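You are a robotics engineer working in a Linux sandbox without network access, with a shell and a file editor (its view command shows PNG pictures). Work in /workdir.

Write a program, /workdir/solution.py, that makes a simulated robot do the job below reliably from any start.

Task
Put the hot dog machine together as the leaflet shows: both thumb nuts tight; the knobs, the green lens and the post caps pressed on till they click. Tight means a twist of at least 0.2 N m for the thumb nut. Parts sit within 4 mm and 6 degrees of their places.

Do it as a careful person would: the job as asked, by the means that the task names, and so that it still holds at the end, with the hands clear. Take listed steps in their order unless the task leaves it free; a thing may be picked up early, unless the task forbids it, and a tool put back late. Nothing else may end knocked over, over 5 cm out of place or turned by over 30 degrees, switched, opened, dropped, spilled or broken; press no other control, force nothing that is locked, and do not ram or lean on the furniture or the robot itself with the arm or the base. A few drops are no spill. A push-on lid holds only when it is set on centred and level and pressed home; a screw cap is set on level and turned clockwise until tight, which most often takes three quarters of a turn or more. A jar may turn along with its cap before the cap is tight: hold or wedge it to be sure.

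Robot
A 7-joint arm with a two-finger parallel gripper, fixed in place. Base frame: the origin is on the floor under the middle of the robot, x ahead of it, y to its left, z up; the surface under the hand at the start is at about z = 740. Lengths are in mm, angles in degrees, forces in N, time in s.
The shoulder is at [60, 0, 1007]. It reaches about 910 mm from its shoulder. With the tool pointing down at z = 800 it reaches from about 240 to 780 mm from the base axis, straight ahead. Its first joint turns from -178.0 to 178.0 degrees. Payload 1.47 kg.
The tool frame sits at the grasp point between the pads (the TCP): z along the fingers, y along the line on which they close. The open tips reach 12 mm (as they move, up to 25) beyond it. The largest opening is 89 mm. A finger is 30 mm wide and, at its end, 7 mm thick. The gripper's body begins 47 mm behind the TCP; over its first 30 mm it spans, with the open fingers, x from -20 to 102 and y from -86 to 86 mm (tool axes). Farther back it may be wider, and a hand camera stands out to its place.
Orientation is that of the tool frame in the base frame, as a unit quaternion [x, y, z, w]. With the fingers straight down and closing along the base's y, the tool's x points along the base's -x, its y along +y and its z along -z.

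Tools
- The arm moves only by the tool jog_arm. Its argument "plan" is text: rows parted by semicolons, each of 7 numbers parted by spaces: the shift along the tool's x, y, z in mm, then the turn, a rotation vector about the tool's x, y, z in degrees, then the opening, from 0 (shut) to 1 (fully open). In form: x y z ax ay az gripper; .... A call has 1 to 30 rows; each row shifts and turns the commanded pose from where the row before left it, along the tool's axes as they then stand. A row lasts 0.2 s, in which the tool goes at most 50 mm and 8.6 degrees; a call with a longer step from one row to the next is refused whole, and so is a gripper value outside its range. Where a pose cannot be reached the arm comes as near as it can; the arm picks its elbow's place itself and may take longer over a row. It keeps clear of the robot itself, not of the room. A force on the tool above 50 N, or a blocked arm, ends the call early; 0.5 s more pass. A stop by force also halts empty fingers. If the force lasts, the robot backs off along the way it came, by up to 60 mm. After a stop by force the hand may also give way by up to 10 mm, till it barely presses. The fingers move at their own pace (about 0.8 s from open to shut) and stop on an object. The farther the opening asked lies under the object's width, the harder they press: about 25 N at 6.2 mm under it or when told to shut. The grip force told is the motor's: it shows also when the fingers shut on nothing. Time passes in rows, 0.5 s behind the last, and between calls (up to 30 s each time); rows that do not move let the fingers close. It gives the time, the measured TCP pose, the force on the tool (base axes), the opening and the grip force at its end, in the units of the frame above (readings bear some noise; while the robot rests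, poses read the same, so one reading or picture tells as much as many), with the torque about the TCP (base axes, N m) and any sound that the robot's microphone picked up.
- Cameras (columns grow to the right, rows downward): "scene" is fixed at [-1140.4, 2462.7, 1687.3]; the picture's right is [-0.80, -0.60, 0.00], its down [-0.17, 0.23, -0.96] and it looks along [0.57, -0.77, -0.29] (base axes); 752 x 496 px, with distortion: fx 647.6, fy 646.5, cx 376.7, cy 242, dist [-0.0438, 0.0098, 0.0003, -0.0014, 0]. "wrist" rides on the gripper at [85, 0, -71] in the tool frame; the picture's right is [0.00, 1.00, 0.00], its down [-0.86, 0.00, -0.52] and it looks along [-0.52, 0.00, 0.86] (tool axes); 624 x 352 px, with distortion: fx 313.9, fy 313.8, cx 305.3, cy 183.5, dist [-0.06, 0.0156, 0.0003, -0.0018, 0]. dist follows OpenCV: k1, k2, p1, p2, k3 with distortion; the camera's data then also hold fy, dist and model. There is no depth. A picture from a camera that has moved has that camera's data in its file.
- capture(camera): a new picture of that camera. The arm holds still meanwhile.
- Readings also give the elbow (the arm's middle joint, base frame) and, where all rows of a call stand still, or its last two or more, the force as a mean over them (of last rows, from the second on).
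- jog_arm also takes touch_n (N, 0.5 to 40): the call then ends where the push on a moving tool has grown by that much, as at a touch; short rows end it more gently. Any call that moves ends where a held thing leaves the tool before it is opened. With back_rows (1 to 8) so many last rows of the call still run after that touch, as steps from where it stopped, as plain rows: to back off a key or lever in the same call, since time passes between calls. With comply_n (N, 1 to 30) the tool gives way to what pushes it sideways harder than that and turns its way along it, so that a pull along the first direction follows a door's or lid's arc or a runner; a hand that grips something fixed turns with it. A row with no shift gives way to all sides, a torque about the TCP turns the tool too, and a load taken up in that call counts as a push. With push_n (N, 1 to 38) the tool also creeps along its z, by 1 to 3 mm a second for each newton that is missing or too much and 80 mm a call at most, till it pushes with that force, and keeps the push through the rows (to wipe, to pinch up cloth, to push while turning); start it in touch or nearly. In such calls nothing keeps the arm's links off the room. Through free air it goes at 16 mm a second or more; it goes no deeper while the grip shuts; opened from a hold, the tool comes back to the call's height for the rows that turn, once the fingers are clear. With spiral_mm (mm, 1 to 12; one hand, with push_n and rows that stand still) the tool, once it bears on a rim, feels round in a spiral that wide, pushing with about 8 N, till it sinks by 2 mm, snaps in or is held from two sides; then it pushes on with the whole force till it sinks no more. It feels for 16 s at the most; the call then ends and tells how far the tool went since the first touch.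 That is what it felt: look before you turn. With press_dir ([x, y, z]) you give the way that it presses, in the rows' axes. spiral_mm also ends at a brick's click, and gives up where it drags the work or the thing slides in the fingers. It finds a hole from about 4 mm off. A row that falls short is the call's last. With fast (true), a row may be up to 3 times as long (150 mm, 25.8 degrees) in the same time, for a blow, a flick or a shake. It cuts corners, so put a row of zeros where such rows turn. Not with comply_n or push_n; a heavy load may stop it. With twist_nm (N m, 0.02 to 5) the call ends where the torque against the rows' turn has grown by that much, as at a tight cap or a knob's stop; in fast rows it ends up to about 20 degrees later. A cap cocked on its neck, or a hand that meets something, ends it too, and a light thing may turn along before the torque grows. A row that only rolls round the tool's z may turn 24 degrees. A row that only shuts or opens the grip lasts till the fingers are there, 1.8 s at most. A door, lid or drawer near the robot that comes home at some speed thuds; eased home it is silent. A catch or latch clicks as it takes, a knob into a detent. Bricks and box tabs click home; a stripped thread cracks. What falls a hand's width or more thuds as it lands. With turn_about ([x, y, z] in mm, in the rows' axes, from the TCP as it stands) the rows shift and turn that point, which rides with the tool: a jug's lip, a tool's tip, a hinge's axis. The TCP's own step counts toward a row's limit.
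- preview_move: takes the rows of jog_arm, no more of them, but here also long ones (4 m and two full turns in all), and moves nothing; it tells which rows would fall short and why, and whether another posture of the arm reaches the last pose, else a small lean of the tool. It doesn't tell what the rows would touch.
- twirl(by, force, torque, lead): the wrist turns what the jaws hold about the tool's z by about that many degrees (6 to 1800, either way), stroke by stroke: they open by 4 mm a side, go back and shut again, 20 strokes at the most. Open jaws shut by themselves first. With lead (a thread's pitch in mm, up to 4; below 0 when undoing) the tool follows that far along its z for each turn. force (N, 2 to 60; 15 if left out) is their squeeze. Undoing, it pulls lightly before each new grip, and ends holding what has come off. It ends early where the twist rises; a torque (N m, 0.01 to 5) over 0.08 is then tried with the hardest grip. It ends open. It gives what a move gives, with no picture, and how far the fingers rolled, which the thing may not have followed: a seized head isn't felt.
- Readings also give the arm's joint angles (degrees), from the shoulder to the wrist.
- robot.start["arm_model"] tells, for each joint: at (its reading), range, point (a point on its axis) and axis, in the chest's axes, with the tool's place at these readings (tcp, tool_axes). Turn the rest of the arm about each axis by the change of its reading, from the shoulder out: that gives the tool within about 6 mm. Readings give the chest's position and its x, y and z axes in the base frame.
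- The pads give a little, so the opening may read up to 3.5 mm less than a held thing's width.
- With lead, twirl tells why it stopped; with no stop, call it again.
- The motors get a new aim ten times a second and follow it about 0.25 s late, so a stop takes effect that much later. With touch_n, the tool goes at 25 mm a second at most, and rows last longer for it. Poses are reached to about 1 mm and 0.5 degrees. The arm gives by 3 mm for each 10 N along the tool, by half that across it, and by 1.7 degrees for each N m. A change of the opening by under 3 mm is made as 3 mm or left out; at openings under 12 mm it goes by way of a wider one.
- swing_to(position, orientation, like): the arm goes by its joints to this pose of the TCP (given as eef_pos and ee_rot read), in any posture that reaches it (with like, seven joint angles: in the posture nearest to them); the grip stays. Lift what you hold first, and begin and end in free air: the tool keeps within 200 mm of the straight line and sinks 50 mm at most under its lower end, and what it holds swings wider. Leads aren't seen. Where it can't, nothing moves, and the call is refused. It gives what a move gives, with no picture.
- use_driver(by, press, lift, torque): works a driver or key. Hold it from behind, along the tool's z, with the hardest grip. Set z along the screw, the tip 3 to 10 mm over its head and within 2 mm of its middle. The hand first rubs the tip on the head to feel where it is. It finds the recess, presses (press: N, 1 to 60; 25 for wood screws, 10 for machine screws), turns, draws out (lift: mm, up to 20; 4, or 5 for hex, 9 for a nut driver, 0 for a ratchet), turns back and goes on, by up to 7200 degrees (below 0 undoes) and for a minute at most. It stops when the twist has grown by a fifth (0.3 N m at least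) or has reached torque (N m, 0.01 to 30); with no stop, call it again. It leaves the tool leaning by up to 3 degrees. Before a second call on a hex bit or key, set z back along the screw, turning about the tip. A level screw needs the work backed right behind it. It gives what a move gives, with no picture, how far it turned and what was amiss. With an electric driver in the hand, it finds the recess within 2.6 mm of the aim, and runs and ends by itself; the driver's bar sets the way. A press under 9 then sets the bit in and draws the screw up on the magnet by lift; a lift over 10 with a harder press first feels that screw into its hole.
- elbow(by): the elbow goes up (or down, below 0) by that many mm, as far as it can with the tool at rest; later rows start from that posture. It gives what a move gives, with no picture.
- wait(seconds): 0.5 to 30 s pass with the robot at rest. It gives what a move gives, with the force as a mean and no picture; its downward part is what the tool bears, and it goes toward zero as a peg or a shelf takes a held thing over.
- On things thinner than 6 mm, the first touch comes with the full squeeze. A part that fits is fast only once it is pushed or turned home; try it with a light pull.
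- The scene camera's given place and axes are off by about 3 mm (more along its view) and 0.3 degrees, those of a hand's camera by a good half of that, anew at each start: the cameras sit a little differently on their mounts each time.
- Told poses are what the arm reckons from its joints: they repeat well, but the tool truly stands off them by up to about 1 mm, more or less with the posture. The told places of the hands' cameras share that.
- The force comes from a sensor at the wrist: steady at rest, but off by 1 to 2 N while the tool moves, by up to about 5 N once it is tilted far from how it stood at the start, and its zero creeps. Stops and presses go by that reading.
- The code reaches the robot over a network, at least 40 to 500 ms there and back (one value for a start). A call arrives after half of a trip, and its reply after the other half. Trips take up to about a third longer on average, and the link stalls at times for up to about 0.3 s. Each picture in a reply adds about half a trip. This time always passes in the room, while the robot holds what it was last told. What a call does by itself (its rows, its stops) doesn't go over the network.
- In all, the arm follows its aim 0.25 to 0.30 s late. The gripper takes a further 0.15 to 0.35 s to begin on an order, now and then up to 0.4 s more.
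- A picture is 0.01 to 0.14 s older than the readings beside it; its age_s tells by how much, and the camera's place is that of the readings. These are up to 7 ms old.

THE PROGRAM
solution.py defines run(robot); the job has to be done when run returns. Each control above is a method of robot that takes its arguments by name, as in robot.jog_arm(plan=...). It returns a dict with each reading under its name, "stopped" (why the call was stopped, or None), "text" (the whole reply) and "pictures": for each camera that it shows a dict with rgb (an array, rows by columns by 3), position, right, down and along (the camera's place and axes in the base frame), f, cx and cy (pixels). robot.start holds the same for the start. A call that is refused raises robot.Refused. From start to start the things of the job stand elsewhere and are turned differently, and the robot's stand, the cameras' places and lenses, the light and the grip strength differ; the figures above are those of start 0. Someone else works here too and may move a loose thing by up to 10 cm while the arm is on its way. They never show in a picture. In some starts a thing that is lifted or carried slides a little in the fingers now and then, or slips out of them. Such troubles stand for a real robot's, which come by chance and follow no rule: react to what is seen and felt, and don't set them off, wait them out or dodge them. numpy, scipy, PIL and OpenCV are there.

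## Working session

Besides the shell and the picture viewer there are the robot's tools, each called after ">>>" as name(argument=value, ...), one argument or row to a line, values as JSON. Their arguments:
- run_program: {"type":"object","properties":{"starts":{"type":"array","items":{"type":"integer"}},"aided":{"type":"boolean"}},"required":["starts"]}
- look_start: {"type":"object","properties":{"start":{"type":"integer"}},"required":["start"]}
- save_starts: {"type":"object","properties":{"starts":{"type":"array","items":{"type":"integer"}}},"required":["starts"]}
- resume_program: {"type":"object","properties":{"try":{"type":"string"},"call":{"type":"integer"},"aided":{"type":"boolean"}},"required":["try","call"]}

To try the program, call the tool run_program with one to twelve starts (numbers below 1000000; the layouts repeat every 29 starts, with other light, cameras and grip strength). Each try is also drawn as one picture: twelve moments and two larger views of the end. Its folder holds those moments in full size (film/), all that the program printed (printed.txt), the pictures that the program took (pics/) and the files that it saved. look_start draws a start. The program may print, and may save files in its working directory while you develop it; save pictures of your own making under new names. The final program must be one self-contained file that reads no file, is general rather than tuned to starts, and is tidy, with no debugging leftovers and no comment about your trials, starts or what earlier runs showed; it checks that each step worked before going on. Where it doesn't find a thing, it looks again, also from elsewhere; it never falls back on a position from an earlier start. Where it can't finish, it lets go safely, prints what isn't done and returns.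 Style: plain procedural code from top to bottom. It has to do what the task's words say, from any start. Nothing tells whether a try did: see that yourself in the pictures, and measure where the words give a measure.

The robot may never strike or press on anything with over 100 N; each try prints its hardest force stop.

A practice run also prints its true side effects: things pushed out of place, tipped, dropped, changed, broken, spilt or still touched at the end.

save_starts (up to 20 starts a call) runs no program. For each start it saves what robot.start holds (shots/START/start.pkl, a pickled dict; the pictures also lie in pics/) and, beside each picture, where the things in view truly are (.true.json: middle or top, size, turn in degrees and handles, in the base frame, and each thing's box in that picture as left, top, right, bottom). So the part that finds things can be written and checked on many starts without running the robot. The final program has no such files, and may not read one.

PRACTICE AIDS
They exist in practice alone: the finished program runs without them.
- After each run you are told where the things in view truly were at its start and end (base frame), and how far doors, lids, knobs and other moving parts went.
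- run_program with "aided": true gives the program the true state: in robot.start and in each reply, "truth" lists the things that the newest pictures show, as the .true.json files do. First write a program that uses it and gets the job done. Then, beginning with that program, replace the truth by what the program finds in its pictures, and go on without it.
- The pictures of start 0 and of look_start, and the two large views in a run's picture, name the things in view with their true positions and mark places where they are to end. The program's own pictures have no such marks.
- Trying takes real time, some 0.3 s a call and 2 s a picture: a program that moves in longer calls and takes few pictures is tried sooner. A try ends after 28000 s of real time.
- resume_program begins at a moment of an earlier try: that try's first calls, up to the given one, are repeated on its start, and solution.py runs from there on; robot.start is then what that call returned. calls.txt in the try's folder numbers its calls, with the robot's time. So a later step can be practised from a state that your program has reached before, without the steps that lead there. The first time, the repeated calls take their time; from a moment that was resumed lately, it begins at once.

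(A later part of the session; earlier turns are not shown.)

View /workdir/tmp/b.png

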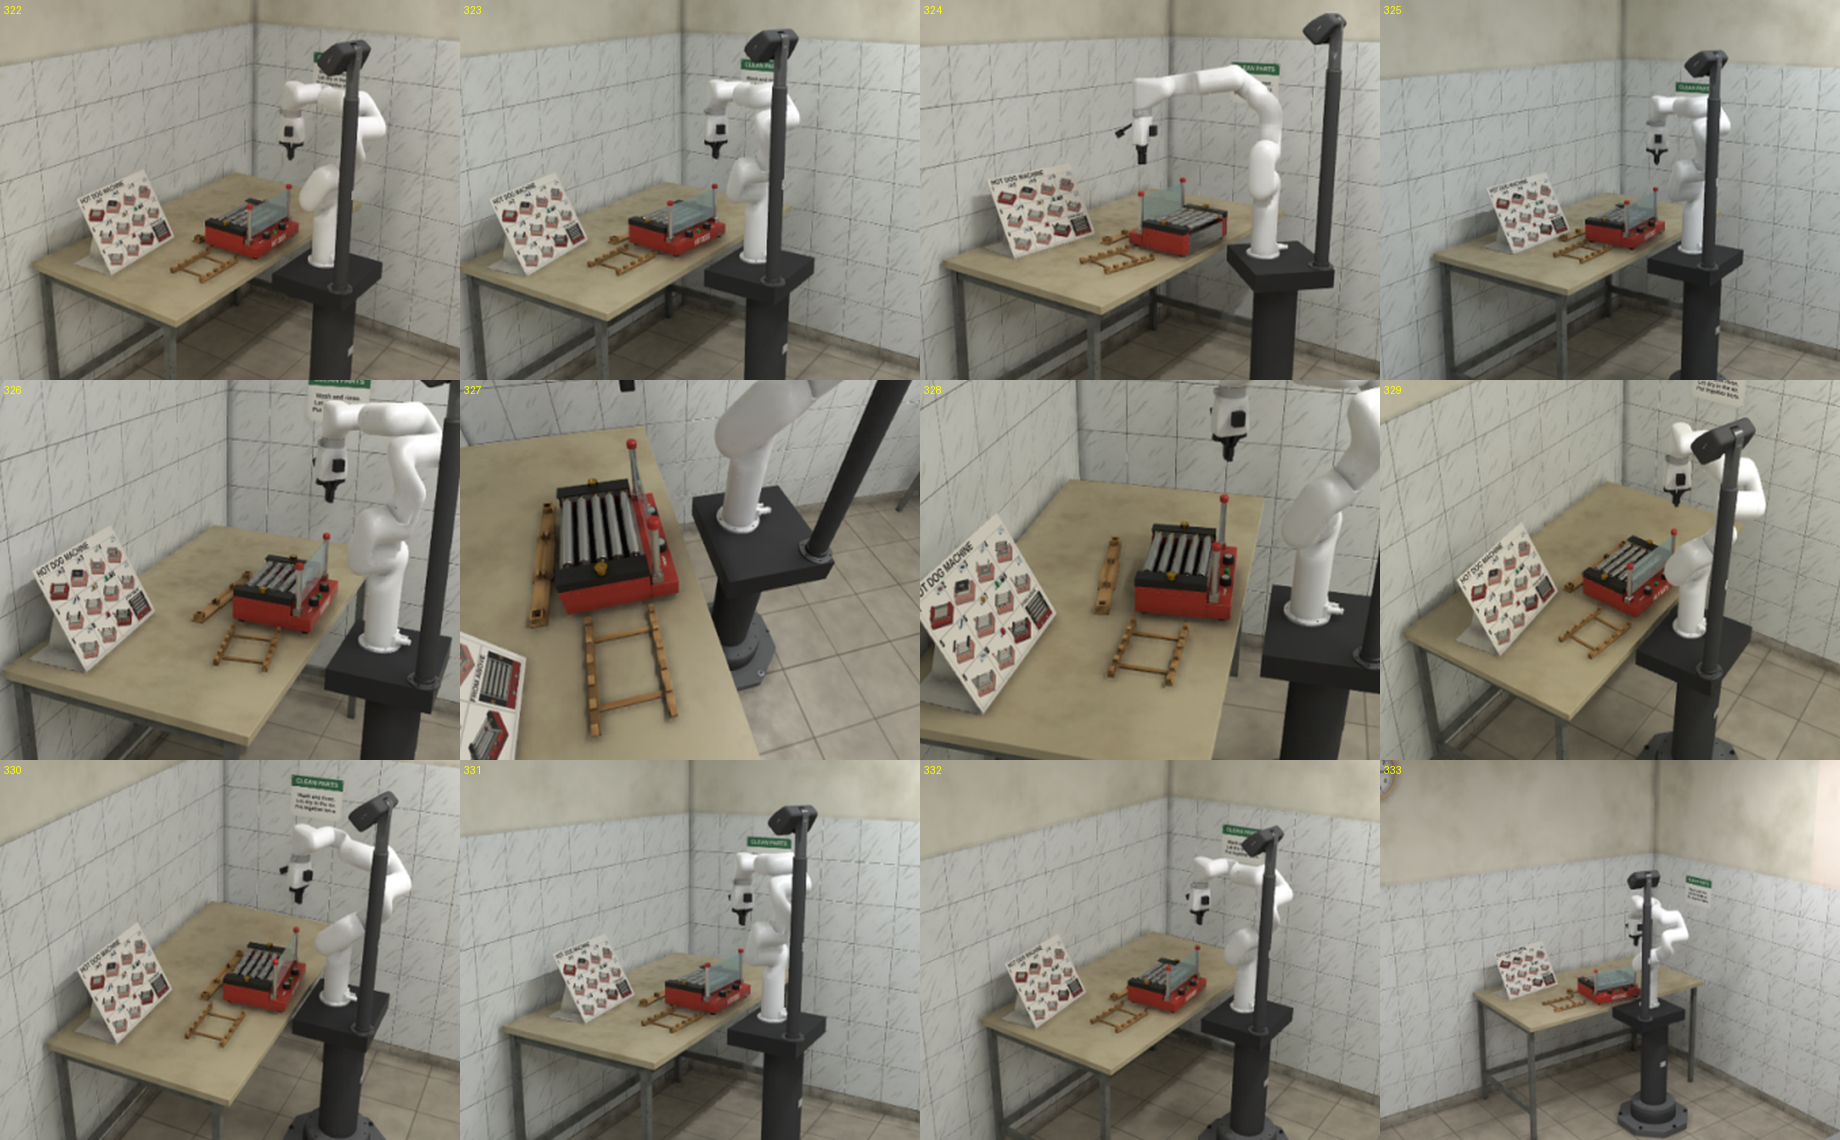

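View /workdir/tmp/a.png

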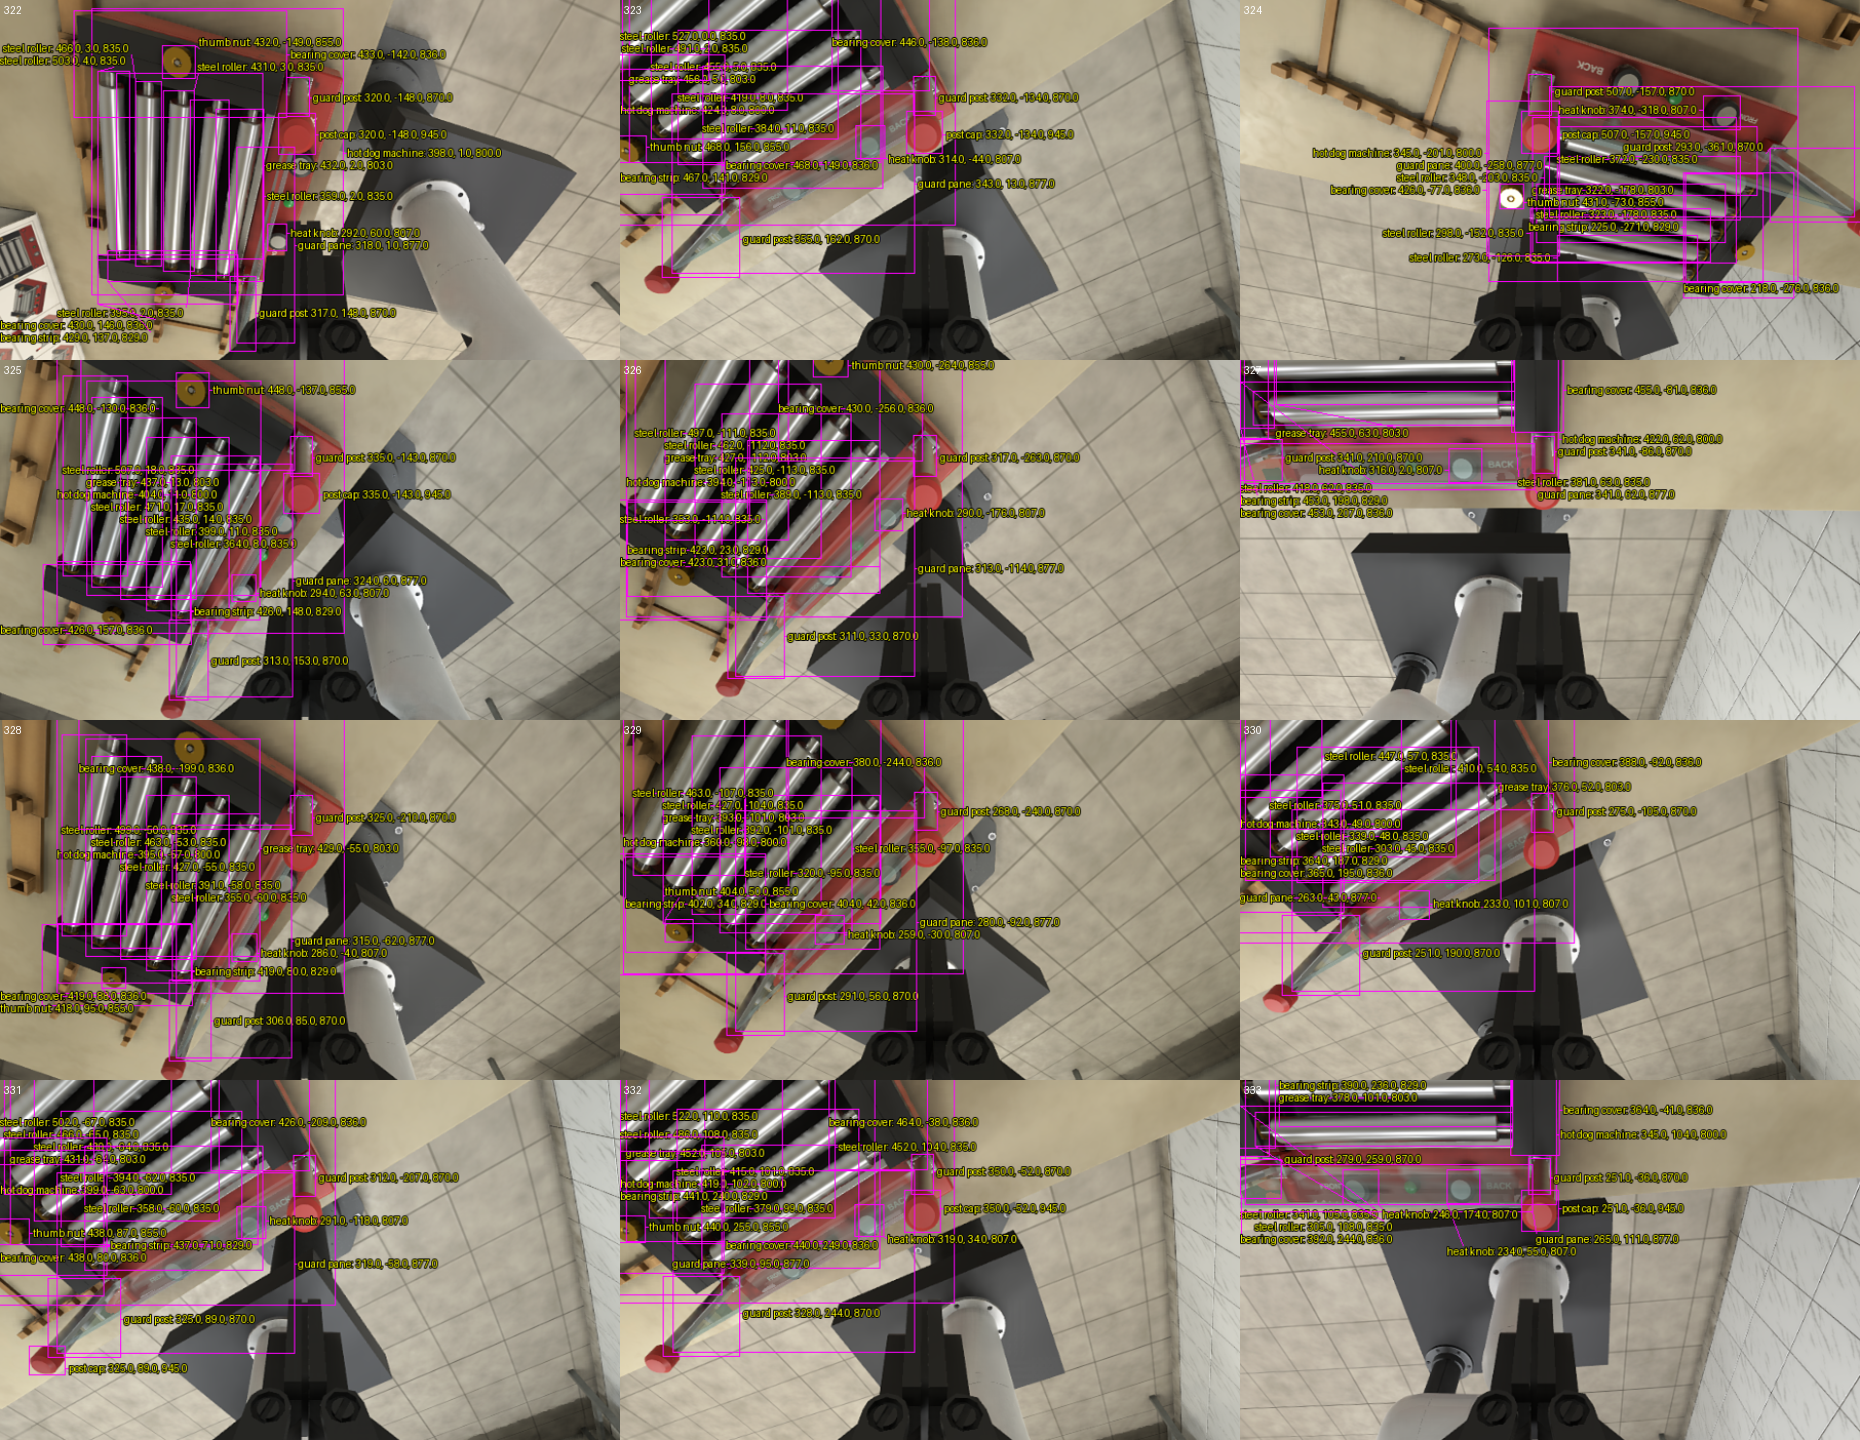

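```bash
cd /workdir; python3 - <<'E'
from PIL import Image, ImageDraw
L=[(322,285),(322,324),(322,454),(322,642),(326,286),(329,145),(333,263),(333,337),(333,680)]
M=Image.new('RGB',(3*624,3*352))
for i,(s,n) in enumerate(L):
    im=Image.open('runs/056_start%d/pics/%03d_wrist.png'%(s,n)).convert('RGB');ImageDraw.Draw(im).text((4,4),'%d %d'%(s,n),fill=(255,255,0));M.paste(im,(i%3*624,i//3*352))
M.save('tmp/a.png')
E
cat runs/05[56]_start*/printed.txt | sort | uniq -c
```

```text
     24 The hot dog machine is put together.
     12 Trouble: the arm was stopped on its way
      1 Trouble: the cap is not where it was
      4 Trouble: the cover is not where it was
      1 Trouble: the fingers met something beside the cover
      1 Trouble: the fingers met something beside the tray
      1 Trouble: the fingers missed the tray
      2 Trouble: the knob is not where it was
      1 Trouble: the nut is not where it was
      1 Trouble: the post did not go in
      2 Trouble: the roller is not where it was
      1 Trouble: the strip is not where it was
```

View /workdir/tmp/a.png

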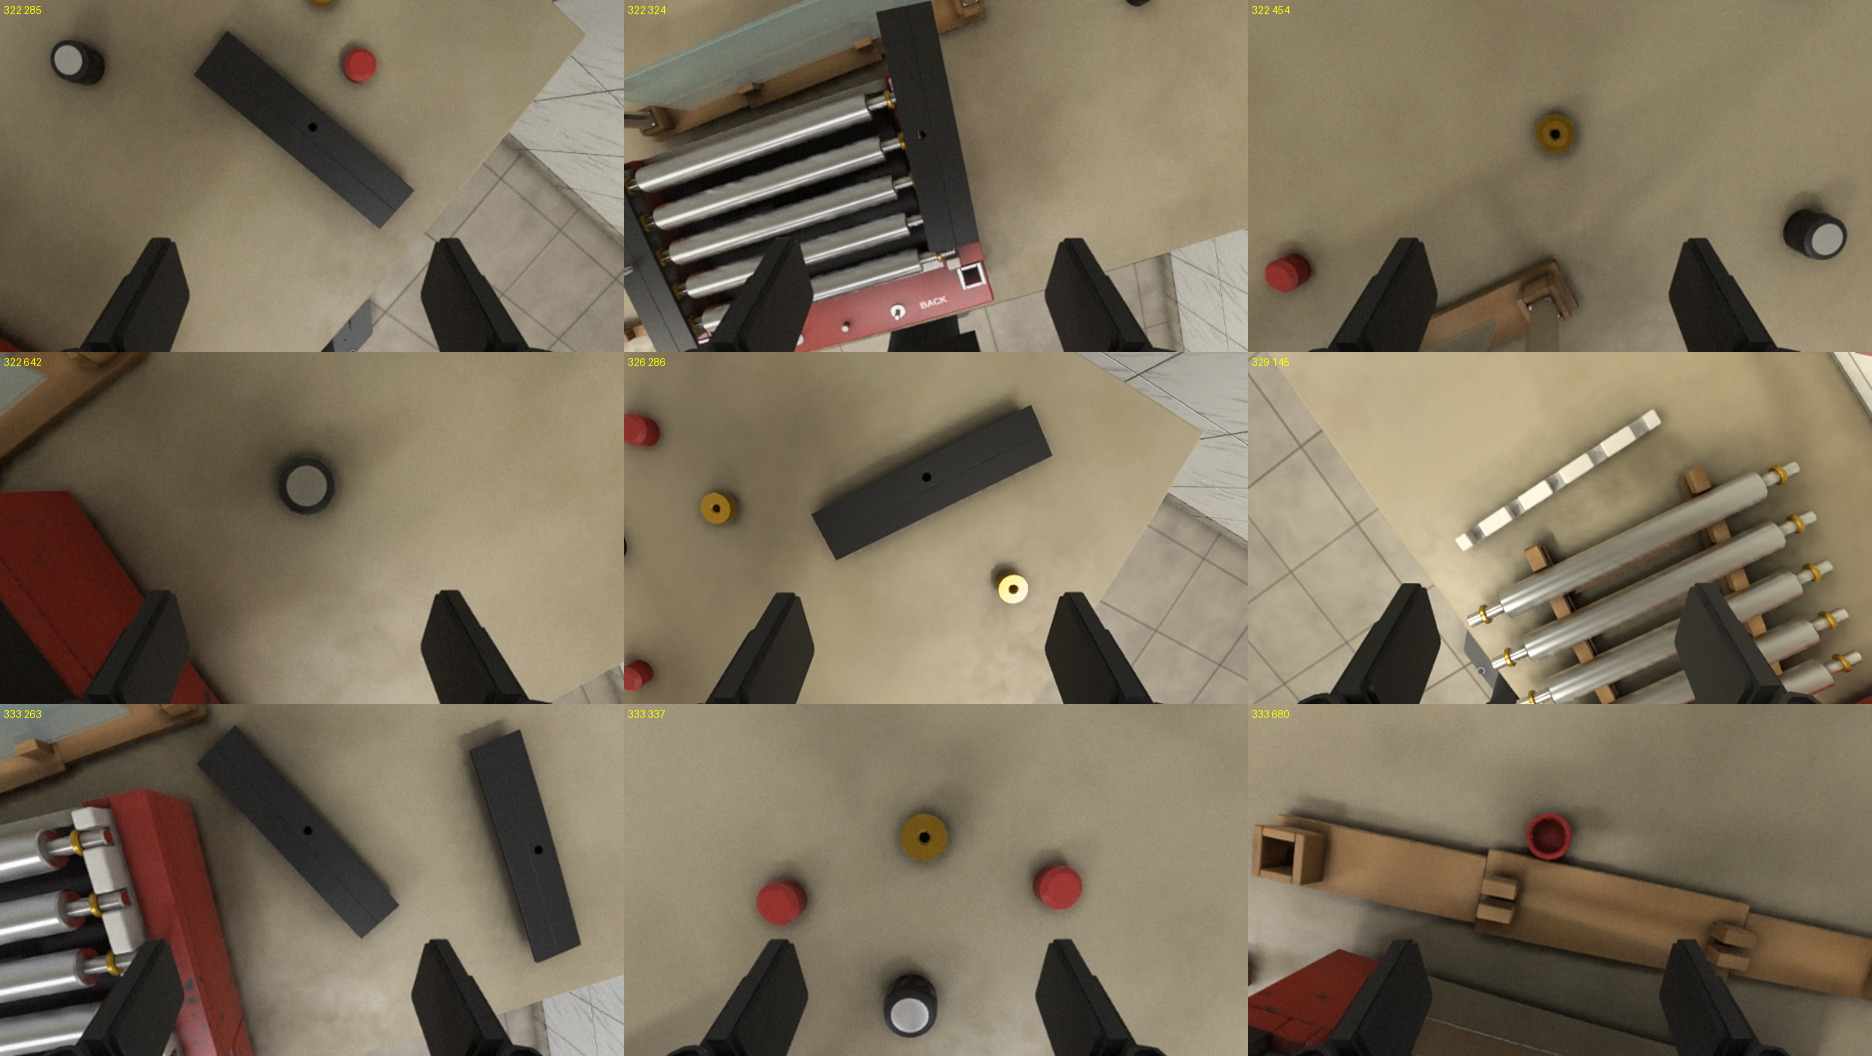

